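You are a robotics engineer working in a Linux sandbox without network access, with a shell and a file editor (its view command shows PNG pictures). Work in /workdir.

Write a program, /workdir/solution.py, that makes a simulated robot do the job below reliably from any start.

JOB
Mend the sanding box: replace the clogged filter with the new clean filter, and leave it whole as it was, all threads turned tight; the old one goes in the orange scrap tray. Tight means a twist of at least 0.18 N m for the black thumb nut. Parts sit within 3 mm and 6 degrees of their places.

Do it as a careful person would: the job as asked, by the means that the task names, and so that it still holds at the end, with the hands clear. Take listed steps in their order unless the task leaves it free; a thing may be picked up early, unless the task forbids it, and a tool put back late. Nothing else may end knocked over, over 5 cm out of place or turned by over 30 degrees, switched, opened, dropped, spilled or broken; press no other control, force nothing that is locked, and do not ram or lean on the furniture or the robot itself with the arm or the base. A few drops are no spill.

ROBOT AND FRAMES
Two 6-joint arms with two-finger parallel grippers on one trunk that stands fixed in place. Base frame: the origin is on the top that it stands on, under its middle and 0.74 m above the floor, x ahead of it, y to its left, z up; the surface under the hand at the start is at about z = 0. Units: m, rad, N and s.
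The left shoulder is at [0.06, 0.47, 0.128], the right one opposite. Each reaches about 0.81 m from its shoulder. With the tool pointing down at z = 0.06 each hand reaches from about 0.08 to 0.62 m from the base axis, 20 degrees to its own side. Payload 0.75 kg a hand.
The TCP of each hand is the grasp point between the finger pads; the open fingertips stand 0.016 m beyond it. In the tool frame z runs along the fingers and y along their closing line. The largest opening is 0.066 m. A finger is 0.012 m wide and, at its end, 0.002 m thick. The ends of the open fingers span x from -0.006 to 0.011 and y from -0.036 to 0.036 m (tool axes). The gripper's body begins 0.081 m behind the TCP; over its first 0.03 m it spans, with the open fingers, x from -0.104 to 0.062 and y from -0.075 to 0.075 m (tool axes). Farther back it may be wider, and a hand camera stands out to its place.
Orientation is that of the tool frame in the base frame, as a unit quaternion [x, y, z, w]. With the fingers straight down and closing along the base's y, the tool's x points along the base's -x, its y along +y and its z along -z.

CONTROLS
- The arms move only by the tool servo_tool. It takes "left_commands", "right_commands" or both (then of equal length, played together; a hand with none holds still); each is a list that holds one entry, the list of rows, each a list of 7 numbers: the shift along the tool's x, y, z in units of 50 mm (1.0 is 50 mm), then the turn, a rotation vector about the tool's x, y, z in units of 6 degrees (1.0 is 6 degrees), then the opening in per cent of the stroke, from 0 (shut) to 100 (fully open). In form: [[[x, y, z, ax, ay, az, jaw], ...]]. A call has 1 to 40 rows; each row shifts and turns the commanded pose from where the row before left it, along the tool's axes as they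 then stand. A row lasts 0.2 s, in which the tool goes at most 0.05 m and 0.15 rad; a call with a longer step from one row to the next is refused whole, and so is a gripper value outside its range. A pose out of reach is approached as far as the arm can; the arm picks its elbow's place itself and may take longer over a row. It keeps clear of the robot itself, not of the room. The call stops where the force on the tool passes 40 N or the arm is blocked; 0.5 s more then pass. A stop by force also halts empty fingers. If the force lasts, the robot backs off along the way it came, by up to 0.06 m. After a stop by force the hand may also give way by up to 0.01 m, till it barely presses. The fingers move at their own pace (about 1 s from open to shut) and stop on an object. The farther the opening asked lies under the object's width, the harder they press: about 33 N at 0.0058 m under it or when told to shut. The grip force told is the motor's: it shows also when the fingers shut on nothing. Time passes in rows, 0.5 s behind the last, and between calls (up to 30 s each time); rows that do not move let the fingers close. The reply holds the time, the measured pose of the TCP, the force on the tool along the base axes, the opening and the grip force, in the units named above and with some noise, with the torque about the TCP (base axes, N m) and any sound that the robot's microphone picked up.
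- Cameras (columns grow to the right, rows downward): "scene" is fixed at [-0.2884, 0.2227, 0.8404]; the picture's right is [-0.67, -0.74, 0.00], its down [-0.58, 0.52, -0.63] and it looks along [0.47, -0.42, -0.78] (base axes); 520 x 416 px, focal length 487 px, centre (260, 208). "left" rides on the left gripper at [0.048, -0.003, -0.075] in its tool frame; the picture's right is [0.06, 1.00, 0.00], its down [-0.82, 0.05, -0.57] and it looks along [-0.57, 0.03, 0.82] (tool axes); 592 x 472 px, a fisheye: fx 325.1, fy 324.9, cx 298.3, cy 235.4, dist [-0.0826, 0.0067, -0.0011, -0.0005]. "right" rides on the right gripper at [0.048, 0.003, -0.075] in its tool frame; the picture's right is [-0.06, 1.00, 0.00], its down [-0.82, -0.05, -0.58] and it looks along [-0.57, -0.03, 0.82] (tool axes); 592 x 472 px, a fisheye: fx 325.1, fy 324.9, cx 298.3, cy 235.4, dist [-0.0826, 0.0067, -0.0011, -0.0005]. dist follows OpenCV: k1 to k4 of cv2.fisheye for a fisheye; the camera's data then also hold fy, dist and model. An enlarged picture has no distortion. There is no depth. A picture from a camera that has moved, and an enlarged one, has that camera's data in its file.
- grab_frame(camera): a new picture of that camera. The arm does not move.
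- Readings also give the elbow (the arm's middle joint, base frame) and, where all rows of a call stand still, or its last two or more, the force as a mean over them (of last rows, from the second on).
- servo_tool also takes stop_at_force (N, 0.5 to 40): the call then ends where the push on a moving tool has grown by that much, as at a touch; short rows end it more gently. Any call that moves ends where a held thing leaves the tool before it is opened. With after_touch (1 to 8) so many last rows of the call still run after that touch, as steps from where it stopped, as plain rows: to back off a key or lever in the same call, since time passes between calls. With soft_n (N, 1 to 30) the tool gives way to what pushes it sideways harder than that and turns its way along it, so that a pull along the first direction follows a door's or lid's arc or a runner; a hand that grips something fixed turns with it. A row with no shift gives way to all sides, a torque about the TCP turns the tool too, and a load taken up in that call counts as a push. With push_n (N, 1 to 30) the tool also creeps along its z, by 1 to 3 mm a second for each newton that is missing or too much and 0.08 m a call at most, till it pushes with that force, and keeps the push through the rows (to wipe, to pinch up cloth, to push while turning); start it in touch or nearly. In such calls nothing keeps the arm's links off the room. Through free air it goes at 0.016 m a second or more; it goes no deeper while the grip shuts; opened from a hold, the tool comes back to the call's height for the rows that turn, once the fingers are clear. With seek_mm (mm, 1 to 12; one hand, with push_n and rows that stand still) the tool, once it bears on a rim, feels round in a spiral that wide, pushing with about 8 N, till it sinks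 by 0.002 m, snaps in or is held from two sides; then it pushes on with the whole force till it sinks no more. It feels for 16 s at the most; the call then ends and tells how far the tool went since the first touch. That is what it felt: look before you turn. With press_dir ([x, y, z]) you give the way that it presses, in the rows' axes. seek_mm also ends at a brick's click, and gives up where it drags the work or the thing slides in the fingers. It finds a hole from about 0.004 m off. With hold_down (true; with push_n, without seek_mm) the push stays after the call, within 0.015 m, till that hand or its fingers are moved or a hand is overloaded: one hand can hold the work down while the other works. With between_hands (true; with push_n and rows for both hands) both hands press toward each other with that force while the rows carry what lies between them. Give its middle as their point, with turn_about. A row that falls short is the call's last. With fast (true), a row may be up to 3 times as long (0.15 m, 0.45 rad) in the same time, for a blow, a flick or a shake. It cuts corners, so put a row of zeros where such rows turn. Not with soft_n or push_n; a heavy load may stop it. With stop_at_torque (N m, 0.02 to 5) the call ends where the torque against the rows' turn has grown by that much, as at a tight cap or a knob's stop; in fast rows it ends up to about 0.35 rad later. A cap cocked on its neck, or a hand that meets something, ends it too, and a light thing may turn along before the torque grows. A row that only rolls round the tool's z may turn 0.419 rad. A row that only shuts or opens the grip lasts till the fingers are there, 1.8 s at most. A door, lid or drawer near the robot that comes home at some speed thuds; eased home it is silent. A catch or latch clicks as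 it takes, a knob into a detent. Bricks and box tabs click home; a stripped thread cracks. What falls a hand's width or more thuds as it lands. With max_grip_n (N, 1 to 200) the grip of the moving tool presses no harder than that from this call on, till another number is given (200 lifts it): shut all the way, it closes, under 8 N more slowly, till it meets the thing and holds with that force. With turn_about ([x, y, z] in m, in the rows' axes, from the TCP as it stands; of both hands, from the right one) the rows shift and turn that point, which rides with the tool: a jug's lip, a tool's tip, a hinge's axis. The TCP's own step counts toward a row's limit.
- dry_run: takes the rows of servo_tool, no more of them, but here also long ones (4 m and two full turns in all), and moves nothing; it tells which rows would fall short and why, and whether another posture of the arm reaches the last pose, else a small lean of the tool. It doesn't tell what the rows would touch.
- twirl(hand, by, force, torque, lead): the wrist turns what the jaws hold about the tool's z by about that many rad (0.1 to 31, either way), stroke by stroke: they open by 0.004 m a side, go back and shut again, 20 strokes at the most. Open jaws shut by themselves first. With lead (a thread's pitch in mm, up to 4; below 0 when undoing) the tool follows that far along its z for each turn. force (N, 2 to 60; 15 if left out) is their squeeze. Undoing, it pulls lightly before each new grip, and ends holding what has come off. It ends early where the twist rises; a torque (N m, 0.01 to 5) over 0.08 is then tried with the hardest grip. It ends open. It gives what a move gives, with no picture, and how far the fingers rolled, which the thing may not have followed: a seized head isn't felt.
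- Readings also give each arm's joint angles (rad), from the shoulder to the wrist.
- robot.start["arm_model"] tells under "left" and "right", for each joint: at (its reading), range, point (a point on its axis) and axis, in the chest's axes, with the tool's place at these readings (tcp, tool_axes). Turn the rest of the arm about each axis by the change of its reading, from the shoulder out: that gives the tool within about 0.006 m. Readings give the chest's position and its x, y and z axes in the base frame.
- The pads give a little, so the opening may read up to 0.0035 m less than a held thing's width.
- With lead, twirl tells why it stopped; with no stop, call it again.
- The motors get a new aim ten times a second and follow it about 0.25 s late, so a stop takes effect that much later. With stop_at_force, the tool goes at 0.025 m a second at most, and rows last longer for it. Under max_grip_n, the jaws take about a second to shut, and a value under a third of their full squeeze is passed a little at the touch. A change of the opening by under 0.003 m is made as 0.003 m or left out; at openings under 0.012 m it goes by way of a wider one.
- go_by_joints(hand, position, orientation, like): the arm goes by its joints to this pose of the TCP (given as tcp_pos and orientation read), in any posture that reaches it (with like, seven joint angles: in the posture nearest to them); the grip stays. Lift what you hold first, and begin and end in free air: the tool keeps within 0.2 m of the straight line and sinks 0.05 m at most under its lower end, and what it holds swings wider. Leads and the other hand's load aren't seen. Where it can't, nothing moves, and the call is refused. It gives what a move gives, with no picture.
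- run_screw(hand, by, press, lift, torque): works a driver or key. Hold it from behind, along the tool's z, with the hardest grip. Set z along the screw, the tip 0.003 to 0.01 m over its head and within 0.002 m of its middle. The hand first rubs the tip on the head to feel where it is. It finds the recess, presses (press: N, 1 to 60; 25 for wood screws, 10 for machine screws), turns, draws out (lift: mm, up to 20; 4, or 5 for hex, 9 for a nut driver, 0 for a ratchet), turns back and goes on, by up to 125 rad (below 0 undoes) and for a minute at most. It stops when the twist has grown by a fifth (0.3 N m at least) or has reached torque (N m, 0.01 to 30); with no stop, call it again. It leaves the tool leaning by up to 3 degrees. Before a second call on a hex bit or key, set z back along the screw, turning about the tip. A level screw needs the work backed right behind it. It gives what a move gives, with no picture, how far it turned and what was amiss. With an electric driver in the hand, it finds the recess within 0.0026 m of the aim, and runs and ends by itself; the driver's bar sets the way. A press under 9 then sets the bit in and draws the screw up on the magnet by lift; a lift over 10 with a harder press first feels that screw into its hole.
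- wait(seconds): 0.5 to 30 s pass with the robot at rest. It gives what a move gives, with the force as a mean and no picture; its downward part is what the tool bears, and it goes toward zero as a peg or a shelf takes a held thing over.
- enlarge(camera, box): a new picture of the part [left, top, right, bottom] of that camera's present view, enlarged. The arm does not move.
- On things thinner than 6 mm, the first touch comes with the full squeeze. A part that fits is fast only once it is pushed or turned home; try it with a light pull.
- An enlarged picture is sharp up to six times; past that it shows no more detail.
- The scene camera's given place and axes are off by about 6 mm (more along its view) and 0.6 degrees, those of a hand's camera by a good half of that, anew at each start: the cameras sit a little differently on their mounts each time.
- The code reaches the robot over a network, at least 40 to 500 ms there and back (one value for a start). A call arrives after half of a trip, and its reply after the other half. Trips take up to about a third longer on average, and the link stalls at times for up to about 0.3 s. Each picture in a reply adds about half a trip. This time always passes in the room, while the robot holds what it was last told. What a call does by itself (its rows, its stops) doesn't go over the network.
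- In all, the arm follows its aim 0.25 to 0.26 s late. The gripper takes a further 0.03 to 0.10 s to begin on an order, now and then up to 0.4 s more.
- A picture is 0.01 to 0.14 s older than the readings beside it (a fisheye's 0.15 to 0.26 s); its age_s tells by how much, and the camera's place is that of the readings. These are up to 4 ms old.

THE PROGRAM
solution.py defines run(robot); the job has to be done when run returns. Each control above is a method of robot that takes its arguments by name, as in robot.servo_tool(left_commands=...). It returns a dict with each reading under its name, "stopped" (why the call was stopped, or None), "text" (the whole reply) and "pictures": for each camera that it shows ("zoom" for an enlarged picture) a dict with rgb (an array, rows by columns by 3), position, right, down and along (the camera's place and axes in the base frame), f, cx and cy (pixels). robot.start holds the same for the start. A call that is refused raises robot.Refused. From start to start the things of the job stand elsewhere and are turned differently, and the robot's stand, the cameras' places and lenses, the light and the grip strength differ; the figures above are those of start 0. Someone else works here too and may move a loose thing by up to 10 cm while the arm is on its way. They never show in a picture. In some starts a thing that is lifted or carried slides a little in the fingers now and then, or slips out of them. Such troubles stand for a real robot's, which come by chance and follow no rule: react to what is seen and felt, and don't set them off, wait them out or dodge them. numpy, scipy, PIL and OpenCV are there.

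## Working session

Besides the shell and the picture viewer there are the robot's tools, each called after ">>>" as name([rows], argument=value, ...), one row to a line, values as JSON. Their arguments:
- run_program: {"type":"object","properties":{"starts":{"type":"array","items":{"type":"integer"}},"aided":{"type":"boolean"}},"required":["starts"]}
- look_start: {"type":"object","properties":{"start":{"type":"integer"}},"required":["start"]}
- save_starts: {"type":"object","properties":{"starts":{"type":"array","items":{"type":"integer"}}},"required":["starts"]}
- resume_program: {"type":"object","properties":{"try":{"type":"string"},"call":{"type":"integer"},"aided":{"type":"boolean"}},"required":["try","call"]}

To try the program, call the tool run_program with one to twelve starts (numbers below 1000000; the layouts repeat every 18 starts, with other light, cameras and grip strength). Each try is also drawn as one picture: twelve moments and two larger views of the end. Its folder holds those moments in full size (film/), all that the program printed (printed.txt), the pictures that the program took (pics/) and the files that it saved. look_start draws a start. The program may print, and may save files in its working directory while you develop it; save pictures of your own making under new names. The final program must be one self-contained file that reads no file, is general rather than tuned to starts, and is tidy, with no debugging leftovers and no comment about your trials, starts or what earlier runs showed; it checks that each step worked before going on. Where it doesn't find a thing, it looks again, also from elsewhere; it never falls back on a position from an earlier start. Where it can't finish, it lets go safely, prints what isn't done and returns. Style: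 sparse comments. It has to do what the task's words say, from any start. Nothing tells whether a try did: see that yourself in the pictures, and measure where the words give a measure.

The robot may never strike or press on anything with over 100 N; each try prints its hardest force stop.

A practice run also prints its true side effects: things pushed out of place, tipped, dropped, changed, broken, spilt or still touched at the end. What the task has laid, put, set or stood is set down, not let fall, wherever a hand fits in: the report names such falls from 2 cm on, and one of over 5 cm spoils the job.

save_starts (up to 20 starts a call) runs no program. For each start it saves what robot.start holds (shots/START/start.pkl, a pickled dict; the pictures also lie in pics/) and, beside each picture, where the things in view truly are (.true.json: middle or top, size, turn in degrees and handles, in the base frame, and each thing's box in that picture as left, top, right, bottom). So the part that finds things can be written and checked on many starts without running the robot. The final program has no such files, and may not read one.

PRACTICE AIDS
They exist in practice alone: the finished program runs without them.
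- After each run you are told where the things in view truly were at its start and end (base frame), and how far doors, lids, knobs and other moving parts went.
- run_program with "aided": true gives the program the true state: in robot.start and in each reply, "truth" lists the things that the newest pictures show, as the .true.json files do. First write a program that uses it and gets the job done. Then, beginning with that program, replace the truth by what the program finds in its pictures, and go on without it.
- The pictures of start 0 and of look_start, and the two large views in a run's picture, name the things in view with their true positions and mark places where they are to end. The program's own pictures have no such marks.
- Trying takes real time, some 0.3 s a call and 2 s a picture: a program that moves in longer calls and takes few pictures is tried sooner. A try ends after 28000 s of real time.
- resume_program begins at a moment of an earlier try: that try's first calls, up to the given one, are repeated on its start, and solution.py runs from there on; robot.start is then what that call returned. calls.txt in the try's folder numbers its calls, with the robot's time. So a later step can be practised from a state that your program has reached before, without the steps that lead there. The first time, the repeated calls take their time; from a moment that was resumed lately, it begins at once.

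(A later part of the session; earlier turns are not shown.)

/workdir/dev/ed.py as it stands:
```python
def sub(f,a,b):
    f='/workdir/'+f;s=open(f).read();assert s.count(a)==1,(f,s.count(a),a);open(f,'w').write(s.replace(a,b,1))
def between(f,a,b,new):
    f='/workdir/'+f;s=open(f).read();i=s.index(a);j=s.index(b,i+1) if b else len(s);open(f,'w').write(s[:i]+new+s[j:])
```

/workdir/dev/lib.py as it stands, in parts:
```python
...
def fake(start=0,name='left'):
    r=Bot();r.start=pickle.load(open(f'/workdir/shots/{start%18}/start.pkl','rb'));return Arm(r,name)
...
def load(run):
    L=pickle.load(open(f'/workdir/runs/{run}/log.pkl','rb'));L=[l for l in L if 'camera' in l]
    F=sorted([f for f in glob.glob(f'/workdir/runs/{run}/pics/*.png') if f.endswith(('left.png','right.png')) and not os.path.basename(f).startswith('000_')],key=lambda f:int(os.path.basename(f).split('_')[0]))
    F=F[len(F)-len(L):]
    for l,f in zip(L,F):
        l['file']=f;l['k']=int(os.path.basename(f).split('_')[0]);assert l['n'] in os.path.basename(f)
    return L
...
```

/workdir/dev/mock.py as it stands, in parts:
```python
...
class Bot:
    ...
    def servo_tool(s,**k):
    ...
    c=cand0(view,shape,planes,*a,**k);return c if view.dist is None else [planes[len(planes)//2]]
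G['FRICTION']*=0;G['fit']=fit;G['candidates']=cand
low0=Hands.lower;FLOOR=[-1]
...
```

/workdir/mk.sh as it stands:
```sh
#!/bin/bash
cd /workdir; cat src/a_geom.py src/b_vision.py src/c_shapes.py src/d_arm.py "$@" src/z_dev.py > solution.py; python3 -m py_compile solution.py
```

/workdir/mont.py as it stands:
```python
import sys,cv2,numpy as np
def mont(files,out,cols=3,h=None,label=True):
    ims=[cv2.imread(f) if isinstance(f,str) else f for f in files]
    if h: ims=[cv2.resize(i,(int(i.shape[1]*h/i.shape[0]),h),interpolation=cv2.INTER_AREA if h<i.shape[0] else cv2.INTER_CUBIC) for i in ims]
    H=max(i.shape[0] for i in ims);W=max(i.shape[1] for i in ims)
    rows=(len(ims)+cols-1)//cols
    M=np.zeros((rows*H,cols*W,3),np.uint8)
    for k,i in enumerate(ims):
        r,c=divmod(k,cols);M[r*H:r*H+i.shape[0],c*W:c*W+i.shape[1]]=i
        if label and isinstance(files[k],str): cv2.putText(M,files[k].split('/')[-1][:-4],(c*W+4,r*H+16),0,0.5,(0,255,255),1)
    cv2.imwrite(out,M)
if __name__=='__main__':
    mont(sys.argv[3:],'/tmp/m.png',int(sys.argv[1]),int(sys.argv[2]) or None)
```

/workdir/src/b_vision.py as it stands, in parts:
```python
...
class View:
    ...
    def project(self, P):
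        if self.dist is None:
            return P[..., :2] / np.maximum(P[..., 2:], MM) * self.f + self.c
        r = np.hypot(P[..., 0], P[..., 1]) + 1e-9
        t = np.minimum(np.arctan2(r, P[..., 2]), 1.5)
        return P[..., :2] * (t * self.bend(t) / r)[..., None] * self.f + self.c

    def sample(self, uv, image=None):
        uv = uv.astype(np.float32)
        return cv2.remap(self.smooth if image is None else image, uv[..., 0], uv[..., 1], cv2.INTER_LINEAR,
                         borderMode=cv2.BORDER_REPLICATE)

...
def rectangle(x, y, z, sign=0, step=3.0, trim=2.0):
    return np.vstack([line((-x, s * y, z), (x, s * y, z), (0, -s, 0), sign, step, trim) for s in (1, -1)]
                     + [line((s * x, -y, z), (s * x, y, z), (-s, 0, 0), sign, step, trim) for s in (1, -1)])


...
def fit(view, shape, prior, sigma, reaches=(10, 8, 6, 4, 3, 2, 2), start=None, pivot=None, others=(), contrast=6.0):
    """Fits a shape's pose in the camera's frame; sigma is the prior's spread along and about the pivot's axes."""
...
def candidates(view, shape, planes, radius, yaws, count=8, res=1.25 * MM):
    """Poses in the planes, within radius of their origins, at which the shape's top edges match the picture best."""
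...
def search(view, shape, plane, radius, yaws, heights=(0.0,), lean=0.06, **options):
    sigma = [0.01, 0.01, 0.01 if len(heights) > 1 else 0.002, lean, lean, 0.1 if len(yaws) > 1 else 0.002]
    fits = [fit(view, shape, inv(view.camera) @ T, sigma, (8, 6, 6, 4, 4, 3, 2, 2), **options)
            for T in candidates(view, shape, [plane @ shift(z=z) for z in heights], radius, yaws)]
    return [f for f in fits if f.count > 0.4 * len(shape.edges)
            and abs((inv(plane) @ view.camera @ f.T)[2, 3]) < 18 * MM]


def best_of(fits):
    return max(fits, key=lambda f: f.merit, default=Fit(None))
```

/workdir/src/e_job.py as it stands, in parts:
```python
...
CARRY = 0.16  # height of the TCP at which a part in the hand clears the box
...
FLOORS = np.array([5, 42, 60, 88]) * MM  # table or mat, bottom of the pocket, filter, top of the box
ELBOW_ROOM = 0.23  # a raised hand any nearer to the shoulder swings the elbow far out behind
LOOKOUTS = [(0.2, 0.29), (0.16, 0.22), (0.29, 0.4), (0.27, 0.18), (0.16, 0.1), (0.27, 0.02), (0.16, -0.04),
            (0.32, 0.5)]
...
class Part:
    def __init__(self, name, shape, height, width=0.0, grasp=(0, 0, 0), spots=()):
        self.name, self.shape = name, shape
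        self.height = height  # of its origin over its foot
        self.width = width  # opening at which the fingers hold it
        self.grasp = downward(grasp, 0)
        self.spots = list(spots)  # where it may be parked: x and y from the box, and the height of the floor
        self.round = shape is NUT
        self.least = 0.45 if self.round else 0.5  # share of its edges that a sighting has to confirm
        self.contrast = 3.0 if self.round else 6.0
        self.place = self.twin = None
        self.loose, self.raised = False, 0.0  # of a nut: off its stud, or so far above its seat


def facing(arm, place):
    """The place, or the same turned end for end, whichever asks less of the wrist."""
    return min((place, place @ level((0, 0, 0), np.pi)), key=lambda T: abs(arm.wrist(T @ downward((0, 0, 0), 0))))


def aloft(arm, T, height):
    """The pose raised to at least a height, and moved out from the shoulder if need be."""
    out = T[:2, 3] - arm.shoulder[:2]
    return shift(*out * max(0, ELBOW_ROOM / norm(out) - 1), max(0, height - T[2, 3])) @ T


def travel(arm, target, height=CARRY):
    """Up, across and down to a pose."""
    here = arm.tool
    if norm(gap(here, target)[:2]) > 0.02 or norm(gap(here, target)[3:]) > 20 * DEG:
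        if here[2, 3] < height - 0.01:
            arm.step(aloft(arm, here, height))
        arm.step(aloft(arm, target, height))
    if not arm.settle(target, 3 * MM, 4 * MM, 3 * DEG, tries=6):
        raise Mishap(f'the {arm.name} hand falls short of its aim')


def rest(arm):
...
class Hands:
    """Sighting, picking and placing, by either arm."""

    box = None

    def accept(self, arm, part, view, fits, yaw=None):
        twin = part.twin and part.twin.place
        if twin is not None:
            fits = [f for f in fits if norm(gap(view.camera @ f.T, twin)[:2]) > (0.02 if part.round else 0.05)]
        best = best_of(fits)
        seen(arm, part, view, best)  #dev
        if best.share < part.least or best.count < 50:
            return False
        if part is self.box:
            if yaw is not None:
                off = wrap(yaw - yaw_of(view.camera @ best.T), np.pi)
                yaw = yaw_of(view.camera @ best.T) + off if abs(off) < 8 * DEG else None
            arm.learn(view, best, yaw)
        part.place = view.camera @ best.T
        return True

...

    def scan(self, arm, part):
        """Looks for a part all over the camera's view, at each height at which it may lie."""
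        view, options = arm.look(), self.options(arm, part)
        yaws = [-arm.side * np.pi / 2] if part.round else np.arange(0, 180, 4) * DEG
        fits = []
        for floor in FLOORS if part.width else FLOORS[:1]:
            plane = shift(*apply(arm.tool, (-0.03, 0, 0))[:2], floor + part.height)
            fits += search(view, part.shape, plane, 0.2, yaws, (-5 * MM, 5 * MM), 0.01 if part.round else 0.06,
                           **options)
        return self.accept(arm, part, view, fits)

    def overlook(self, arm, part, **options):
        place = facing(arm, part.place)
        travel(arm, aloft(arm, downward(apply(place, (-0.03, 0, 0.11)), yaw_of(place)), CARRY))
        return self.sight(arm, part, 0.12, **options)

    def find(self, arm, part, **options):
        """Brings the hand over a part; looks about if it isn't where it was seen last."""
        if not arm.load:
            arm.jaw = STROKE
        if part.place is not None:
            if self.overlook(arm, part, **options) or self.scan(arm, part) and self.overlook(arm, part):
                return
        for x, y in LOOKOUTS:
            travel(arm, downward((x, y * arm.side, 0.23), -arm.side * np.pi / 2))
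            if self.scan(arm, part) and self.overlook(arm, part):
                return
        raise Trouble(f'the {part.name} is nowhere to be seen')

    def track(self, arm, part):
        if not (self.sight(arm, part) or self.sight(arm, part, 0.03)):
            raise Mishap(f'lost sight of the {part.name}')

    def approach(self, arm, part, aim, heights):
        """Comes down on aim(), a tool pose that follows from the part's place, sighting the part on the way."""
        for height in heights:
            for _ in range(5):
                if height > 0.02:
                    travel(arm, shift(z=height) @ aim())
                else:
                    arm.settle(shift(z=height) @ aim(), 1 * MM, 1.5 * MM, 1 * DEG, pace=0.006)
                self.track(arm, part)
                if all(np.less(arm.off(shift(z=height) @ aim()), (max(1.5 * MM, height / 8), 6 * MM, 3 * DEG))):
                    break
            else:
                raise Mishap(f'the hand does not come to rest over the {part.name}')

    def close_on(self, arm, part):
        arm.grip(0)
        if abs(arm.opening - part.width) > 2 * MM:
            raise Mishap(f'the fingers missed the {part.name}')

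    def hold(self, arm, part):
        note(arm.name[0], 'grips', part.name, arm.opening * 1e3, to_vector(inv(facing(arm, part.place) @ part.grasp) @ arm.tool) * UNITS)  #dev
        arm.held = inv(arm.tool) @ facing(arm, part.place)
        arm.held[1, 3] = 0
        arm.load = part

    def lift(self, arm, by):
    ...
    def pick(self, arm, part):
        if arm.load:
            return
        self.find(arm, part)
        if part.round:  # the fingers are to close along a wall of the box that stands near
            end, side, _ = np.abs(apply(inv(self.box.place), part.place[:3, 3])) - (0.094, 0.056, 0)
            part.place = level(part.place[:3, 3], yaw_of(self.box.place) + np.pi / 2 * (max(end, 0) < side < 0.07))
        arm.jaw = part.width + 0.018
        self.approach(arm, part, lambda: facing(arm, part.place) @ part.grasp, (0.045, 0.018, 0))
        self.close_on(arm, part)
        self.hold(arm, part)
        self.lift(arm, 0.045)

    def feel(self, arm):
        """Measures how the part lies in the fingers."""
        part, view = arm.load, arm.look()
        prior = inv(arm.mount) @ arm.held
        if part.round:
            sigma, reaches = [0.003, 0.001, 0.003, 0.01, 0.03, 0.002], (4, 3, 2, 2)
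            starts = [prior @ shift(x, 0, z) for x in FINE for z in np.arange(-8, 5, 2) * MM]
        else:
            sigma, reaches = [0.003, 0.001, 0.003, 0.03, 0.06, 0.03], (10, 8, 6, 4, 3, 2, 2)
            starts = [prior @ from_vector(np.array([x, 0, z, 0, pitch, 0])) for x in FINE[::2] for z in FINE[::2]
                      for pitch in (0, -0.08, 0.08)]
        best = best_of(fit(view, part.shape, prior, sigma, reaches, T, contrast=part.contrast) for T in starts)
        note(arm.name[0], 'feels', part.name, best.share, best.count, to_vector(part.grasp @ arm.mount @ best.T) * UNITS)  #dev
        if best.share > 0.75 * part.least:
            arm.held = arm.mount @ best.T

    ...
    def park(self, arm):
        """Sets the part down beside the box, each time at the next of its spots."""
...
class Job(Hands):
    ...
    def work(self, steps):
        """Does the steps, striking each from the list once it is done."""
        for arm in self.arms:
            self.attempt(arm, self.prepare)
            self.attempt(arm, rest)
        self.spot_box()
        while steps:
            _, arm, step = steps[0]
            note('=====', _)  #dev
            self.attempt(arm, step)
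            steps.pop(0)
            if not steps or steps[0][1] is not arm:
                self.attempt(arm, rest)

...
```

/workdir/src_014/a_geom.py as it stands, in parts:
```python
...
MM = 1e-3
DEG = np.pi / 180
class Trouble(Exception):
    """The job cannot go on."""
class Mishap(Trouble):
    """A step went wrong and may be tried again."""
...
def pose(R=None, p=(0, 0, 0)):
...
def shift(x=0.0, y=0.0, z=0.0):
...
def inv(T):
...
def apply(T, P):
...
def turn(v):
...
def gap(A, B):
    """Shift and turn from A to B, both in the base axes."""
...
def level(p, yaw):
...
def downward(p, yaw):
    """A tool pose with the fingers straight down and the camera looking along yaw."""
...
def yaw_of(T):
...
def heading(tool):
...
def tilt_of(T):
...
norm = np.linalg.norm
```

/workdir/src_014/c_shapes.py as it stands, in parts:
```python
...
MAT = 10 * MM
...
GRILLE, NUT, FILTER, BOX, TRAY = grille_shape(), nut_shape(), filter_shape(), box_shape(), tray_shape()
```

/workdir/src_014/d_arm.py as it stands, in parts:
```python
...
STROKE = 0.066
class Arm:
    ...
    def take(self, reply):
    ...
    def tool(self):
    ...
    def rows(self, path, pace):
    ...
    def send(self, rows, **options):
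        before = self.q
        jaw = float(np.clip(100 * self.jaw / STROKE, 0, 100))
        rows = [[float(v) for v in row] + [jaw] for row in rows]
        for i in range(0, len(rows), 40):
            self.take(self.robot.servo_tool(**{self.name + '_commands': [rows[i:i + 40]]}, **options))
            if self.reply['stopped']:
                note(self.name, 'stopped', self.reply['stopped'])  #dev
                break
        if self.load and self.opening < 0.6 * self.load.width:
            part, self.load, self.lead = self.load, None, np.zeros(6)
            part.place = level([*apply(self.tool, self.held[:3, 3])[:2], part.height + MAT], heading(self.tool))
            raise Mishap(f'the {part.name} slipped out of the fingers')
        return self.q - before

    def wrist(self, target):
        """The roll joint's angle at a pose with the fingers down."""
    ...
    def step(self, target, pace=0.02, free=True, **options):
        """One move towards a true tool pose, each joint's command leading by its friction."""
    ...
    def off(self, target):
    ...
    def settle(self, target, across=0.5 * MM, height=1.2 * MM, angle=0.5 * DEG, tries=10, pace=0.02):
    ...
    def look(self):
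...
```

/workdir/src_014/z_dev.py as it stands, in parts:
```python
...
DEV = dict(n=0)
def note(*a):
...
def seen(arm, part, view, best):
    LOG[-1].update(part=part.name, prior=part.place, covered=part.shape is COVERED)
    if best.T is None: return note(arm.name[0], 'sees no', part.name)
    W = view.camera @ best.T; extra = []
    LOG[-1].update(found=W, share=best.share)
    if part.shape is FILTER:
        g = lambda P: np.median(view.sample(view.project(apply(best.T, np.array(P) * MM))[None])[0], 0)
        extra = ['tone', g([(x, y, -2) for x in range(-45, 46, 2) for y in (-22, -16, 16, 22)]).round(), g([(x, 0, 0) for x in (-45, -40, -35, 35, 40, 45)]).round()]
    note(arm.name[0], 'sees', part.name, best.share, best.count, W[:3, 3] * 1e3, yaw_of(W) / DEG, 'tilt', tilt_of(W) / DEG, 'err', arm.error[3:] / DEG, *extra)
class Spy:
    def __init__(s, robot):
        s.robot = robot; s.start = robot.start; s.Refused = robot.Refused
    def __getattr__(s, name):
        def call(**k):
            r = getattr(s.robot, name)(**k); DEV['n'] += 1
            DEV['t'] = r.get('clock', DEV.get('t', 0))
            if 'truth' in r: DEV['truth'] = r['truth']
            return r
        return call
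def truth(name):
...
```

```bash
cd /workdir && python3 - <<'E'
exec(open('/workdir/dev/lib.py').read())
N=dict(box='sanding box',tray='orange scrap tray',grille='slatted grille')
for r in sorted(glob.glob('runs/01[34]_*')):
    for l in load(os.path.basename(r)):
        if 'found' not in l or l['load']: continue
        p=l['part'];n='black thumb nut' if 'nut' in p else N.get(p,p)
        c=[np.array(t['centre']) for t in l['truth'] if t['name']==n and 'centre' in t]
        if not c: continue
        d=min(norm(x[:2]-l['found'][:2,3]-((0.015,0) if p=='box' else 0)) for x in c)
        if (d>0.022 and l['share']>0.48) or (d<0.022 and l['share']<0.54 and p!='box'): print(r[5:],l['call'],l['k'],p,'%.2f'%l['share'],'FALSE' if d>.022 else '',(l['found'][:3,3]*1e3).round(),c[0]*1e3,'hand',((l['camera']@inv(l['mount']))[:3,3]*1e3).round())
E
```

```text
013_start1 263 303 clogged filter 0.52  [167.  14.  58.] [160.   6.  62.] hand [167.  42. 171.]
013_start2 266 306 clogged filter 0.50  [156. -49.  61.] [160. -45.  62.] hand [156. -21. 170.]
013_start2 267 307 clogged filter 0.52  [156. -48.  63.] [160. -45.  62.] hand [157. -20. 170.]
013_start2 268 308 clogged filter 0.53  [156. -49.  63.] [160. -45.  62.] hand [157. -20. 169.]
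013_start2 326 369 tray 0.39  [186. 156.  47.] [185. 155.  23.] hand [187. 165.  93.]
013_start2 1047 1110 grille 0.66 FALSE [271. 319.  -1.] [327. 315.  11.] hand [279. 319.  71.]
013_start3 395 440 grille 0.51 FALSE [263. 325.   2.] [315. 340.  11.] hand [273. 317.  67.]
014_start19 13 16 clean filter 0.76 FALSE [ 148. -266.   32.] [ 163. -249.   30.] hand [ 201. -289.  232.]
014_start26 13 15 clean filter 0.84 FALSE [ 153. -352.   30.] [ 138. -323.   30.] hand [ 202. -288.  229.]
014_start26 16 19 clean filter 0.84 FALSE [ 148. -345.   30.] [ 138. -323.   30.] hand [ 235. -320.  161.]
014_start26 133 159 box 0.65 FALSE [184. -54.  81.] [175. -45.  56.] hand [ 176. -133.  109.]
014_start26 154 182 box 0.64 FALSE [182. -54.  82.] [175. -45.  56.] hand [ 174. -130.  109.]
014_start26 161 190 box 0.65 FALSE [185. -54.  81.] [175. -45.  56.] hand [ 173. -132.  111.]
014_start26 168 198 box 0.66 FALSE [185. -54.  81.] [175. -45.  56.] hand [ 175. -130.  110.]
014_start26 175 206 box 0.65 FALSE [184. -54.  82.] [175. -45.  56.] hand [ 173. -134.  112.]
014_start26 182 214 box 0.65 FALSE [184. -54.  82.] [175. -45.  56.] hand [ 177. -131.  112.]
014_start26 281 320 grille 0.33  [157. -49.   7.] [160. -45.  95.] hand [158.  -9. 160.]
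014_start26 659 713 right nut 0.67 FALSE [ 317. -117.   21.] [160.  33.  94.] hand [ 317. -116.   68.]
014_start27 357 402 clean filter 0.41  [ 167. -157.   66.] [ 169. -168.   71.] hand [ 199. -288.  231.]
014_start27 364 410 clean filter 0.40  [ 175. -174.   55.] [ 169. -168.   71.] hand [ 290. -400.  231.]
014_start27 366 412 clean filter 0.54 FALSE [ 467. -103.   21.] [ 169. -168.   71.] hand [ 271. -180.  227.]
014_start29 14 17 clean filter 0.84 FALSE [ 149. -250.   22.] [ 126. -231.   30.] hand [ 201. -289.  233.]
014_start29 16 20 clean filter 0.84 FALSE [ 148. -239.   29.] [ 126. -231.   30.] hand [ 118. -246.  157.]
014_start30 16 20 clean filter 0.83 FALSE [  58. -180.   40.] [  81. -206.   30.] hand [ 158. -220.  226.]
014_start30 18 23 clean filter 0.84 FALSE [  56. -193.   32.] [  81. -206.   30.] hand [  93. -193.  162.]
014_start32 417 464 clogged filter 0.53  [165. -41.  57.] [160. -44.  62.] hand [166. -14. 170.]
014_start33 292 336 clogged filter 0.53  [162. -44.  61.] [160. -45.  62.] hand [162. -15. 172.]
```

```bash
cd /workdir && python3 - <<'E'
exec(open('dev/ed.py').read())
J='src/e_job.py';V='src/b_vision.py';A='src/d_arm.py'
sub(V,'def best_of','''def search_leaning(view, shape, centre, radius, **options):
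    """Like search, for a thing that has come to lean on something."""
    planes = []
    for tilt in np.arange(15, 76, 15) * DEG:
        depth = radius * np.sin(tilt) + 0.04 * np.cos(tilt)
        for yaw in np.arange(0, 360, 8) * DEG:
            plane = level(centre, yaw) @ pose(turn([0, tilt, 0]))
            eye = (inv(plane) @ view.camera)[:3, 3]
            planes += [plane @ shift(z=z) for z in np.arange(-depth, depth, 0.02) if eye[2] - z > 0.4 * norm(eye)]
    sigma = [0.015, 0.015, 0.015, 0.2, 0.2, 0.1]
    fits = [fit(view, shape, inv(view.camera) @ T, sigma, (10, 8, 6, 6, 4, 4, 3, 2, 2), **options)
            for T in candidates(view, shape, planes, radius, (0, np.pi / 2), 30, 2.5 * MM)]
    return [f for f in fits if f.count > 0.4 * len(shape.edges) and abs((view.camera @ f.T)[2, 3] - centre[2]) < 0.065]


def best_of''')
sub(A,'''            part.place = level([*apply(self.tool, self.held[:3, 3])[:2], part.height + MAT], heading(self.tool))
''','''            part.place, part.fallen = self.tool @ self.held, True
''')
sub(J,'''        self.least = 0.45 if self.round else 0.5  # share of its edges that a sighting has to confirm
''','')
sub(J,'''        self.place = self.twin = None
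''','''        self.place = self.twin = None
        self.fallen = False
''')
sub(J,'''LOOKOUTS = ''','''LEANING = 14 * DEG  # a part that is tilted more is first laid flat
FARTHEST = 0.42  # x beyond which the leaflet stands, with its pictures of the parts
LOOKOUTS = ''')
between(J,'def facing','def aloft','''def facing(arm, place):
    """The place, or the same turned end for end: x points up a slope, or else where it asks less of the wrist."""
    both = place, place @ level((0, 0, 0), np.pi)
    if abs(place[2, 0]) > np.sin(LEANING):
        return max(both, key=lambda T: T[2, 0])
    return min(both, key=lambda T: abs(arm.wrist(T @ downward((0, 0, 0), 0))))


def grasp_pose(arm, part):
    """Where the tool takes a part; on a tab that leans, it goes along with half of the slope."""
    place = facing(arm, part.place)
    slope = np.arctan2(place[2, 0], place[2, 2]) * (tilt_of(place) > LEANING)
    return place @ pose(turn([0, slope / 2, 0]), (0, 0, 11 * MM)) @ shift(z=-11 * MM) @ part.grasp


def is_orange(view, tray):
    rim = view.project(apply(tray, rectangle(83.5, 58.5, 0, trim=12)[None, :, :3]))
    red, _, blue = np.median(view.sample(rim)[0], 0)
    return blue < 0.55 * red


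''')
between(J,'    box = None\n','        if part is self.box:','''    box = tray = None

    def may_be(self, part, view, found):
        place, twin = view.camera @ found.T, part.twin
        if twin and twin.place is not None and not twin.fallen:
            if norm(gap(place, twin.place)[:3]) < (0.02 if part.round else 0.05):
                return False
        return place[0, 3] < FARTHEST and (part is not self.tray or is_orange(view, found.T))

    def accept(self, arm, part, view, fits, yaw=None):
        best = best_of(f for f in fits if f.count >= 50 and self.may_be(part, view, f))
        seen(arm, part, view, best)  #dev
        if best.T is None:
            return False
        expected = part.place is not None and norm(gap(part.place, view.camera @ best.T)[:3]) < 0.012
        if best.share < (0.38 if expected else 0.5):
            return False
''')
between(J,'    def scan','    def overlook','''    def scan(self, arm, part, last):
        """Looks for a part all over the camera's view, at each height at which it may lie."""
        view, options = arm.look(), self.options(arm, part)
        yaws = [-arm.side * np.pi / 2] if part.round else np.arange(0, 180, 4) * DEG
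        fits = []
        for floor in FLOORS if part.width else FLOORS[:1]:
            plane = shift(*apply(arm.tool, (-0.06, 0, 0))[:2], floor + part.height)
            fits += search(view, part.shape, plane, 0.2, yaws, (-5 * MM, 5 * MM), 0.01 if part.round else 0.06,
                           **options)
        if last is not None and part.width and not part.round:
            fits += search_leaning(view, part.shape, (*last[:2, 3], 0.06), 0.1, **options)
        return self.accept(arm, part, view, fits)

''')
between(J,'    def find','    def track','''    def find(self, arm, part, **options):
        """Brings the hand over a part; looks about if it isn't where it was seen last."""
        if not arm.load:
            arm.jaw = STROKE
        last, spots = part.place, [(x, y * arm.side) for x, y in LOOKOUTS]
        if last is not None:
            if not part.fallen and self.overlook(arm, part, **options):
                return
            spots.insert(0, (np.clip(last[0, 3], 0.14, 0.33), last[1, 3] + 0.1 * arm.side))
        for spot in spots:
            travel(arm, aloft(arm, downward((*spot, 0), -arm.side * np.pi / 2), 0.23))
            if self.scan(arm, part, last) and self.overlook(arm, part):
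                part.fallen = False
                return
        raise Trouble(f'the {part.name} is nowhere to be seen')

''')
between(J,'        for height in heights:\n            for _ in range(5):','            else:\n                raise Mishap(f\'the hand does not come','''        for height in heights:
            back = shift(z=-height)
            for _ in range(5):
                if height > 0.02:
                    travel(arm, aim() @ back)
                else:
                    arm.settle(aim() @ back, 1 * MM, 1.5 * MM, 1 * DEG, pace=0.006)
                self.track(arm, part)
                if all(np.less(arm.off(aim() @ back), (max(1.5 * MM, height / 8), 6 * MM, 3 * DEG))):
                    break
''')
between(J,'        arm.jaw = part.width + 0.018','    def feel','''        if tilt_of(grasp_pose(arm, part)) > 45 * DEG:
            raise Trouble(f'the {part.name} lies so that it cannot be gripped')
        arm.jaw = part.width + 0.018
        self.approach(arm, part, lambda: grasp_pose(arm, part), (0.045, 0.018, 0))
        self.close_on(arm, part)
        self.hold(arm, part)
        self.lift(arm, 0.045)
        if tilt_of(part.place) > LEANING:
            arm.step(aloft(arm, arm.tool, CARRY + 0.01))
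            arm.step(level(apply(arm.tool, arm.held[:3, 3]), yaw_of(arm.tool @ arm.held)) @ inv(arm.held))
            self.park(arm)
            self.pick(arm, part)

''')
sub(J,"if best.share > 0.75 * part.least:","if best.share > 0.35:")
E
sed -n '/def accept/,/def options/p' src/e_job.py; python3 - <<'E'
exec(open('/workdir/dev/lib.py').read())
a=fake(0,'right');print(a.limits, a.home)
E
```

```text
    def accept(self, arm, part, view, fits, yaw=None):
        best = best_of(f for f in fits if f.count >= 50 and self.may_be(part, view, f))
        seen(arm, part, view, best)  #dev
        if best.T is None:
            return False
        expected = part.place is not None and norm(gap(part.place, view.camera @ best.T)[:3]) < 0.012
        if best.share < (0.38 if expected else 0.5):
            return False
        if part is self.box:
            if yaw is not None:
                off = wrap(yaw - yaw_of(view.camera @ best.T), np.pi)
                yaw = yaw_of(view.camera @ best.T) + off if abs(off) < 8 * DEG else None
            arm.learn(view, best, yaw)
        part.place = view.camera @ best.T
        return True

    def options(self, arm, part):
[[-3.05  3.05]
 [-1.82  1.22]
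 [ 0.03  3.11]
 [-3.05  3.05]
 [-1.83  2.2 ]
 [-3.05  3.05]] [ 0.24  0.03  1.46 -0.    1.66  0.23]
```

```bash
cd /workdir && python3 - <<'E'
exec(open('dev/ed.py').read())
J='src/e_job.py'
sub(J,'''        if twin and twin.place is not None and not twin.fallen:
            if norm(gap(place, twin.place)[:3]) < (0.02 if part.round else 0.05):
                return False
''','''        if twin and twin.place is not None and norm(gap(place, twin.place)[:3]) < (0.02 if part.round else 0.05):
            return False
''')
sub('src/z_dev.py',"""'err', arm.error[3:] / DEG, *extra)""","""'err', arm.error[3:] / DEG, *(['TRUE', truth(TRUE_NAME(part))] if part.fallen else []))""")
between('src/z_dev.py',"    if part.shape is FILTER:","    note(arm.name[0], 'sees', part.name","")
sub('src/z_dev.py',"class Spy:","""TRUE_NAME = lambda part: dict(nut='black thumb nut', grille='slatted grille').get(part.name.split()[-1], part.name)
class Spy:""")
open('src/y_drop.py','w').write('''
DROPS = dict(rng=None, n={}, p=dict(nut=0.5, grille=0.6, filter=0.7))
_send = Arm.send
def send(self, rows, **o):
    if DROPS['rng'] is None:
        DROPS['rng'] = np.random.default_rng(int(self.robot.start['pictures']['scene']['rgb'].sum()) + SEED)
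    rng = DROPS['rng']
    if self.load and not o and sum(norm(r[:2]) for r in rows) * 0.05 > 0.08:
        key = (self.load.name, DEV.get('step'))
        if DROPS['n'].get(key, 0) < 2 and rng.random() < DROPS['p'][self.load.name.split()[-1]]:
            DROPS['n'][key] = DROPS['n'].get(key, 0) + 1
            k = int(rng.integers(0, len(rows)))
            wide = float(100 * (self.load.width + 0.02) / STROKE)
            full = [[*map(float, r), 0.0] for r in rows[:k]] + [[*map(float, r), wide] for r in rows[k:k + 2]]
            self.take(self.robot.servo_tool(**{self.name + '_commands': [full]}))
            note('DROP', self.load.name, self.tool[:3, 3] * 1e3)
            self.jaw = 0
            return _send(self, [[0] * 6])
    return _send(self, rows, **o)
Arm.send = send
SEED = 0
''')
sub(J,"            note('=====', _)  #dev\n","            note('=====', _); DEV['step'] = _  #dev\n")
E
./mk.sh src/e_job.py && python3 dev/mock.py; ./mk.sh src/e_job.py src/y_drop.py
```

```text
11 15 ===== finding the clean filter
17 25 ===== taking off the left nut
104 147 ===== taking off the right nut
191 269 ===== taking off the grille
226 311 ===== putting the clogged filter in the tray
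243 338 GIVE UP the tray is nowhere to be seen
Stopping: the tray is nowhere to be seen.
Not done: putting the clogged filter in the tray, fitting the clean filter, fitting the grille, fitting and tightening the left nut, fitting and tightening the right nut.
```

```bash
cd /workdir && sed -i "s/^G\['FRICTION'\]\*=0;/or0=G['is_orange'];G['is_orange']=lambda *a:(or0(*a),True)[1]\nG['FRICTION']*=0;/" dev/mock.py && ./mk.sh src/e_job.py && python3 dev/mock.py | tail -3; ./mk.sh src/e_job.py src/y_drop.py
```

```text
484 645 ===== fitting and tightening the right nut
570 778 r twist 0.4 []
The sanding box is mended.
```

>>> run_program(starts=[27,29,32,33,1,4], aided=true)

```text
start 27: the program ran to its end; ended at 2787 s after 2185 calls; force stops 0; side effects: sander filter old was dropped, not set down; picture: runs/015_start27/film.png
truly, at the start (base frame, m): clean filter middle [0.114, -0.312, 0.03], turned -40.0 degrees; slatted grille middle [0.16, -0.045, 0.095], turned -90.0 degrees; black thumb nut middle [0.16, 0.033, 0.094], turned -90.0 degrees; black thumb nut middle [0.16, -0.123, 0.094], turned -90.0 degrees; clogged filter middle [0.16, -0.045, 0.062], turned -90.0 degrees; scrap tray top [0.185, 0.155, 0.014], turned -90.0 degrees; sanding box leaflet middle [0.526, -0.002, 0.133], turned -99.0 degrees; sanding box middle [0.175, -0.045, 0.056], turned -90.0 degrees; repair board middle [0.21, -0.045, 0.005], turned -90.0 degrees; orange scrap tray middle [0.185, 0.155, 0.023], turned -90.0 degrees
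truly, at the end (base frame, m): clean filter middle [0.149, -0.078, 0.062], turned -102.0 degrees; slatted grille middle [0.148, -0.079, 0.095], turned -102.0 degrees; black thumb nut middle [0.164, -0.002, 0.094], turned 92.0 degrees; black thumb nut middle [0.163, -0.118, 0.097], turned 91.0 degrees; clogged filter middle [0.179, 0.145, 0.034], turned 0.0 degrees; scrap tray top [0.18, 0.146, 0.014], turned -90.0 degrees; orange scrap tray middle [0.18, 0.146, 0.023], turned -90.0 degrees; sanding box middle [0.163, -0.081, 0.056], turned -102.0 degrees; repair board middle [0.205, -0.054, 0.005], turned -90.0 degrees; folded blue t-shirt middle [0.31, 0.653, 0.031], turned -89.0 degrees; folded blue t-shirt middle [0.313, 0.657, 0.01], turned -91.0 degrees; sanding box leaflet middle [0.526, -0.002, 0.133], turned -99.0 degrees
Trying again: the right nut slipped out of the fingers.
Trying again: the clogged filter slipped out of the fingers.
Trying again: the clean filter slipped out of the fingers.
Trying again: the grille slipped out of the fingers.
Trying again: the grille slipped out of the fingers.
Trying again: the left nut slipped out of the fingers.
Trying again: the right nut slipped out of the fingers.
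Trying again: the right nut does not go on its stud.
Trying again: the right nut does not go on its stud.
Trying again: the right nut does not go on its stud.
Trying again: the right nut does not go on its stud.
Stopping: the right nut does not go on its stud.
Trying again: the right nut slipped out of the fingers.
Not done: fitting and tightening the right nut.

start 29: the program ran to its end; ended at 423 s after 278 calls; force stops 0; side effects: none; picture: runs/015_start29/film.png
truly, at the start (base frame, m): clean filter middle [0.126, -0.231, 0.03], turned 24.0 degrees; slatted grille middle [0.16, -0.045, 0.095], turned -90.0 degrees; black thumb nut middle [0.16, 0.033, 0.094], turned -90.0 degrees; black thumb nut middle [0.16, -0.123, 0.094], turned -90.0 degrees; clogged filter middle [0.16, -0.045, 0.062], turned -90.0 degrees; scrap tray top [0.185, 0.155, 0.014], turned -90.0 degrees; sanding box middle [0.175, -0.045, 0.056], turned -90.0 degrees; sanding box leaflet middle [0.496, -0.017, 0.133], turned -92.0 degrees; repair board middle [0.21, -0.045, 0.005], turned -90.0 degrees; orange scrap tray middle [0.185, 0.155, 0.023], turned -90.0 degrees
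truly, at the end (base frame, m): clean filter middle [0.126, -0.231, 0.03], turned 24.0 degrees; slatted grille middle [0.16, -0.045, 0.095], turned -90.0 degrees; black thumb nut middle [0.302, -0.022, 0.018], turned 138.0 degrees; black thumb nut middle [0.174, -0.123, 0.097], turned -126.0 degrees; clogged filter middle [0.16, -0.045, 0.062], turned -90.0 degrees; scrap tray top [0.185, 0.155, 0.014], turned -90.0 degrees; orange scrap tray middle [0.185, 0.155, 0.023], turned -90.0 degrees; sanding box middle [0.175, -0.045, 0.056], turned -90.0 degrees; repair board middle [0.21, -0.045, 0.005], turned -90.0 degrees; sanding box leaflet middle [0.496, -0.017, 0.133], turned -92.0 degrees
Trying again: the left nut slipped out of the fingers.
Trying again: the right nut slipped out of the fingers.
Stopping: the right nut is nowhere to be seen.
Not done: taking off the right nut, taking off the grille, putting the clogged filter in the tray, fitting the clean filter, fitting the grille, fitting and tightening the left nut, fitting and tightening the right nut.

start 32: the program ran to its end; ended at 274 s after 194 calls; force stops 0; side effects: none; picture: runs/015_start32/film.png
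truly, at the start (base frame, m): clean filter middle [0.199, -0.305, 0.03], turned -78.0 degrees; slatted grille middle [0.16, -0.045, 0.095], turned -90.0 degrees; black thumb nut middle [0.16, 0.033, 0.094], turned -90.0 degrees; black thumb nut middle [0.16, -0.123, 0.094], turned -90.0 degrees; clogged filter middle [0.16, -0.045, 0.062], turned -90.0 degrees; scrap tray top [0.185, 0.155, 0.014], turned -90.0 degrees; sanding box middle [0.175, -0.045, 0.056], turned -90.0 degrees; repair board middle [0.21, -0.045, 0.005], turned -90.0 degrees; sanding box leaflet middle [0.512, -0.023, 0.133], turned -83.0 degrees; orange scrap tray middle [0.185, 0.155, 0.023], turned -90.0 degrees
truly, at the end (base frame, m): clean filter middle [0.199, -0.305, 0.03], turned -78.0 degrees; slatted grille middle [0.16, -0.045, 0.095], turned -90.0 degrees; black thumb nut middle [0.196, 0.033, 0.095], turned -32.0 degrees; black thumb nut middle [0.16, -0.123, 0.094], turned -90.0 degrees; clogged filter middle [0.16, -0.045, 0.062], turned -90.0 degrees; scrap tray top [0.185, 0.155, 0.014], turned -90.0 degrees; orange scrap tray middle [0.185, 0.155, 0.023], turned -90.0 degrees; sanding box middle [0.175, -0.045, 0.056], turned -90.0 degrees; repair board middle [0.21, -0.045, 0.005], turned -90.0 degrees; sanding box leaflet middle [0.512, -0.023, 0.133], turned -83.0 degrees
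Trying again: the left nut slipped out of the fingers.
Trying again: lost sight of the left nut.
Trying again: lost sight of the left nut.
Trying again: lost sight of the left nut.
Trying again: lost sight of the left nut.
Stopping: lost sight of the left nut.
Not done: taking off the left nut, taking off the right nut, taking off the grille, putting the clogged filter in the tray, fitting the clean filter, fitting the grille, fitting and tightening the left nut, fitting and tightening the right nut.

start 33: the program ran to its end; ended at 371 s after 231 calls; force stops 0; side effects: none; picture: runs/015_start33/film.png
truly, at the start (base frame, m): clean filter middle [0.196, -0.301, 0.03], turned -175.0 degrees; slatted grille middle [0.16, -0.045, 0.095], turned -90.0 degrees; black thumb nut middle [0.16, 0.033, 0.094], turned -90.0 degrees; black thumb nut middle [0.16, -0.123, 0.094], turned -90.0 degrees; clogged filter middle [0.16, -0.045, 0.062], turned -90.0 degrees; scrap tray top [0.185, 0.155, 0.014], turned -90.0 degrees; sanding box middle [0.175, -0.045, 0.056], turned -90.0 degrees; orange scrap tray middle [0.185, 0.155, 0.023], turned -90.0 degrees; repair board middle [0.21, -0.045, 0.005], turned -90.0 degrees; sanding box leaflet middle [0.525, -0.145, 0.133], turned -98.0 degrees
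truly, at the end (base frame, m): clean filter middle [0.196, -0.301, 0.03], turned -175.0 degrees; slatted grille middle [0.16, -0.044, 0.095], turned -90.0 degrees; black thumb nut middle [0.207, 0.016, 0.095], turned -88.0 degrees; black thumb nut middle [0.16, -0.122, 0.094], turned -90.0 degrees; clogged filter middle [0.16, -0.044, 0.062], turned -90.0 degrees; scrap tray top [0.185, 0.155, 0.014], turned -90.0 degrees; orange scrap tray middle [0.185, 0.155, 0.023], turned -90.0 degrees; sanding box middle [0.175, -0.044, 0.056], turned -90.0 degrees; repair board middle [0.21, -0.045, 0.005], turned -90.0 degrees; sanding box leaflet middle [0.525, -0.145, 0.133], turned -98.0 degrees; folded blue t-shirt middle [0.31, 0.653, 0.031], turned -89.0 degrees; folded blue t-shirt middle [0.313, 0.657, 0.01], turned -91.0 degrees
Trying again: the left nut slipped out of the fingers.
Trying again: the left nut slipped out of the fingers.
Trying again: lost sight of the left nut.
Trying again: lost sight of the left nut.
Trying again: lost sight of the left nut.
Stopping: lost sight of the left nut.
Not done: taking off the left nut, taking off the right nut, taking off the grille, putting the clogged filter in the tray, fitting the clean filter, fitting the grille, fitting and tightening the left nut, fitting and tightening the right nut.

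start 1: the program ran to its end; ended at 1310 s after 852 calls; force stops 0; side effects: sander filter old was dropped, not set down; picture: runs/015_start1/film.png
truly, at the start (base frame, m): clean filter middle [0.163, -0.249, 0.03], turned 36.0 degrees; slatted grille middle [0.16, 0.005, 0.095], turned -90.0 degrees; black thumb nut middle [0.16, 0.083, 0.094], turned -90.0 degrees; black thumb nut middle [0.16, -0.073, 0.094], turned -90.0 degrees; clogged filter middle [0.16, 0.005, 0.062], turned -90.0 degrees; scrap tray top [0.185, 0.205, 0.014], turned -90.0 degrees; sanding box leaflet middle [0.482, 0.065, 0.133], turned -92.0 degrees; orange scrap tray middle [0.185, 0.205, 0.023], turned -90.0 degrees; sanding box middle [0.175, 0.005, 0.056], turned -90.0 degrees; repair board middle [0.21, 0.005, 0.005], turned -90.0 degrees
truly, at the end (base frame, m): clean filter middle [0.16, 0.006, 0.062], turned 90.0 degrees; slatted grille middle [0.161, 0.004, 0.095], turned -90.0 degrees; black thumb nut middle [0.302, -0.019, 0.018], turned -140.0 degrees; black thumb nut middle [0.189, -0.171, 0.024], turned -90.0 degrees; clogged filter middle [0.183, 0.217, 0.034], turned 3.0 degrees; scrap tray top [0.185, 0.205, 0.014], turned -90.0 degrees; orange scrap tray middle [0.185, 0.205, 0.023], turned -90.0 degrees; sanding box middle [0.175, 0.005, 0.056], turned -90.0 degrees; sanding box leaflet middle [0.482, 0.065, 0.133], turned -92.0 degrees; repair board middle [0.21, 0.005, 0.005], turned -90.0 degrees
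Trying again: the right nut slipped out of the fingers.
Trying again: the clogged filter slipped out of the fingers.
Trying again: the clean filter slipped out of the fingers.
Trying again: the right hand was stopped.
Trying again: the clean filter slipped out of the fingers.
Trying again: the grille slipped out of the fingers.
Trying again: the grille slipped out of the fingers.
Trying again: lost sight of the left nut.
Trying again: lost sight of the left nut.
Trying again: lost sight of the left nut.
Trying again: lost sight of the left nut.
Trying again: lost sight of the left nut.
Stopping: lost sight of the left nut.
Not done: fitting and tightening the left nut, fitting and tightening the right nut.

start 4: the program ran to its end; ended at 811 s after 398 calls; force stops 0; side effects: none; picture: runs/015_start4/film.png
truly, at the start (base frame, m): clean filter middle [0.124, -0.289, 0.03], turned -55.0 degrees; slatted grille middle [0.16, -0.045, 0.095], turned -90.0 degrees; black thumb nut middle [0.16, 0.033, 0.094], turned -90.0 degrees; black thumb nut middle [0.16, -0.123, 0.094], turned -90.0 degrees; clogged filter middle [0.16, -0.045, 0.062], turned -90.0 degrees; scrap tray top [0.185, 0.155, 0.014], turned -90.0 degrees; sanding box leaflet middle [0.498, -0.077, 0.133], turned -88.0 degrees; sanding box middle [0.175, -0.045, 0.056], turned -90.0 degrees; repair board middle [0.21, -0.045, 0.005], turned -90.0 degrees; orange scrap tray middle [0.185, 0.155, 0.023], turned -90.0 degrees
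truly, at the end (base frame, m): clean filter middle [0.124, -0.289, 0.03], turned -55.0 degrees; slatted grille middle [0.27, 0.324, 0.011], turned 0.0 degrees; black thumb nut middle [0.3, -0.02, 0.018], turned -138.0 degrees; black thumb nut middle [0.299, -0.106, 0.018], turned -146.0 degrees; clogged filter middle [0.152, -0.017, 0.104], turned -84.0 degrees; scrap tray top [0.185, 0.155, 0.014], turned -90.0 degrees; orange scrap tray middle [0.185, 0.155, 0.023], turned -90.0 degrees; sanding box middle [0.175, -0.045, 0.056], turned -90.0 degrees; repair board middle [0.21, -0.045, 0.005], turned -90.0 degrees; folded blue t-shirt middle [0.31, 0.653, 0.031], turned -89.0 degrees; sanding box leaflet middle [0.498, -0.077, 0.133], turned -88.0 degrees; folded blue t-shirt middle [0.313, 0.657, 0.01], turned -91.0 degrees
Trying again: the left nut slipped out of the fingers.
Trying again: the grille slipped out of the fingers.
Trying again: the grille slipped out of the fingers.
Trying again: the clogged filter slipped out of the fingers.
Stopping: the clogged filter is nowhere to be seen.
Not done: putting the clogged filter in the tray, fitting the clean filter, fitting the grille, fitting and tightening the left nut, fitting and tightening the right nut.
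```

```bash
cd /workdir; for s in 29 32 33 4; do echo "== $s"; awk '/DROP/{p=1} p' runs/015_start$s/notes.txt | grep -v -e stroke -e 'sees box' | tail -22 | cut -c1-190 | sed 's/ err \[[^]]*\]//' | tail -14; done
```

```text
== 29
231 354 DROP right nut [ 227.2 -117.4  158.5]
232 356 MISHAP the right nut slipped out of the fingers
238 363 r sees right nut 0.47 97 [ 182.82 -125.81   96.34] 90.0 tilt 0.03 TRUE [([0.302, -0.022, 0.018], 138.0, 0), ([0.174, -0.123, 0.097], -126.0, 33)]
240 366 r sees right nut 0.47 100 [ 185.12 -105.11   71.23] 90.0 tilt 0.04 TRUE [([0.302, -0.022, 0.018], 138.0, 0), ([0.174, -0.123, 0.097], -126.0, 33)]
243 369 r sees right nut 0.45 98 [196.86 -98.55  60.98] 90.0 tilt 0.02 TRUE [([0.302, -0.022, 0.018], 138.0, 0), ([0.174, -0.123, 0.097], -126.0, 33)]
248 376 r sees right nut 0.42 99 [ 402.31 -224.8    51.5 ] 90.0 tilt 0.03 TRUE [([0.302, -0.022, 0.018], 138.0, 0), ([0.174, -0.123, 0.097], -126.0, 33)]
251 381 r sees right nut 0.5 98 [302.38 -60.53  60.02] 90.0 tilt 0.04 TRUE [([0.302, -0.022, 0.018], 138.0, 0), ([0.174, -0.123, 0.097], -126.0, 33)]
253 384 r sees right nut 0.47 98 [306.99 -38.99  44.05] 90.0 tilt 0.07 TRUE [([0.302, -0.022, 0.018], 138.0, 0), ([0.174, -0.123, 0.097], -126.0, 33)]
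255 387 r sees right nut 0.5 97 [ 184.27 -124.37  105.33] 90.0 tilt 0.09 TRUE [([0.302, -0.022, 0.018], 138.0, 0), ([0.174, -0.123, 0.097], -126.0, 33)]
257 390 r sees right nut 0.41 99 [109.71  34.64  15.94] 90.0 tilt 0.02 TRUE [([0.302, -0.022, 0.018], 138.0, 0), ([0.174, -0.123, 0.097], -126.0, 33)]
259 393 r sees right nut 0.54 98 [279.79 -25.99  62.86] 90.0 tilt 0.08 TRUE [([0.302, -0.022, 0.018], 138.0, 0), ([0.174, -0.123, 0.097], -126.0, 33)]
261 396 r sees right nut 0.37 98 [183.51 -98.22  58.91] 90.0 tilt 0.08 TRUE [([0.302, -0.022, 0.018], 138.0, 0), ([0.174, -0.123, 0.097], -126.0, 33)]
266 405 r sees right nut 0.48 67 [ 168.3  -264.92   80.17] 90.0 tilt 0.03 TRUE [([0.302, -0.022, 0.018], 138.0, 0), ([0.174, -0.123, 0.097], -126.0, 33)]
266 405 GIVE UP the right nut is nowhere to be seen
== 32
152 221 MISHAP lost sight of the left nut
159 230 l sees left nut 0.56 99 [199.81  40.27  97.26] 90.25 tilt 0.32
162 233 l sees left nut 0.48 95 [200.    39.1   94.65] 90.25 tilt 0.15
164 236 l sees left nut 0.41 94 [200.34  39.38  95.15] 90.25 tilt 0.22
167 238 l sees left nut 0.37 94 [200.31  39.6   95.83] 90.25 tilt 0.15
168 238 l sees left nut 0.35 94 [200.32  39.59  95.74] 90.25 tilt 0.2
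168 238 MISHAP lost sight of the left nut
175 248 l sees left nut 0.56 99 [200.28  39.74  96.66] 90.25 tilt 0.31
178 250 l sees left nut 0.49 95 [199.85  39.33  94.72] 90.25 tilt 0.14
180 252 l sees left nut 0.41 94 [200.39  38.57  94.55] 90.25 tilt 0.23
182 254 l sees left nut 0.38 93 [200.41  39.43  95.61] 90.25 tilt 0.21
183 254 l sees left nut 0.36 93 [200.32  39.44  95.79] 90.25 tilt 0.23
183 254 MISHAP lost sight of the left nut
183 254 GIVE UP lost sight of the left nut
== 33
187 308 l sees left nut 0.49 98 [208.52  19.81 100.33] 90.42 tilt 0.16
190 312 l sees left nut 0.44 95 [208.34  18.95  99.62] 90.42 tilt 0.09
194 317 l sees left nut 0.38 95 [208.17  19.16 100.17] 90.42 tilt 0.1
198 323 l sees left nut 0.34 95 [208.04  18.89  99.3 ] 90.42 tilt 0.06
199 323 l sees left nut 0.34 95 [207.99  18.66  98.99] 90.42 tilt 0.13
199 323 MISHAP lost sight of the left nut
206 333 l sees left nut 0.49 99 [208.8   18.81  99.01] 90.42 tilt 0.19
209 337 l sees left nut 0.45 95 [208.23  18.79  99.61] 90.42 tilt 0.09
214 343 l sees left nut 0.37 94 [208.18  18.71  99.18] 90.42 tilt 0.17
215 343 l sees left nut 0.38 94 [208.21  18.84  99.41] 90.42 tilt 0.16
218 348 l sees left nut 0.31 95 [208.2   18.98  99.24] 90.42 tilt 0.14
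219 348 l sees left nut 0.34 95 [208.04  18.8   99.02] 90.42 tilt 0.15
219 348 MISHAP lost sight of the left nut
219 348 GIVE UP lost sight of the left nut
== 4
350 584 l grips clogged filter 6.9 [-0.2  -0.4  -1.25 -0.18 -0.11  0.25]
356 594 DROP clogged filter [170.5  50.4 163. ]
357 595 MISHAP the clogged filter slipped out of the fingers
363 603 l sees tray 0.82 282 [184.04 153.92  32.94] 0.85 tilt 0.51
365 608 l sees clogged filter 0.43 316 [234.44 153.06  37.7 ] 90.07 tilt 1.16 TRUE [([0.152, -0.017, 0.104], -84.0, 26)]
367 628 l sees clogged filter 0.43 317 [263.76 332.99  28.66] -0.05 tilt 0.36 TRUE [([0.152, -0.017, 0.104], -84.0, 26)]
369 645 l sees clogged filter 0.37 291 [ 94.99 138.88   0.  ] 90.03 tilt 79.03 TRUE [([0.152, -0.017, 0.104], -84.0, 26)]
373 666 l sees clogged filter 0.45 281 [278.6  346.31 116.61] -0.33 tilt 1.26 TRUE [([0.152, -0.017, 0.104], -84.0, 26)]
376 684 l sees clogged filter 0.36 310 [218.71 -56.62  98.87] 90.76 tilt 6.64 TRUE [([0.152, -0.017, 0.104], -84.0, 26)]
378 704 l sees clogged filter 0.43 317 [168.18  64.89  57.22] 0.6 tilt 3.14 TRUE [([0.152, -0.017, 0.104], -84.0, 26)]
380 726 l sees clogged filter 0.41 314 [ 279.45 -123.38   54.58] 90.38 tilt 2.63 TRUE [([0.152, -0.017, 0.104], -84.0, 26)]
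382 748 l sees clogged filter 0.38 292 [150.8  -15.94  80.78] 98.89 tilt 4.48 TRUE [([0.152, -0.017, 0.104], -84.0, 26)]
386 778 l sees clogged filter 0.5 297 [260.46 304.77  35.75] -0.95 tilt 0.08 TRUE [([0.152, -0.017, 0.104], -84.0, 26)]
386 778 GIVE UP the clogged filter is nowhere to be seen
```

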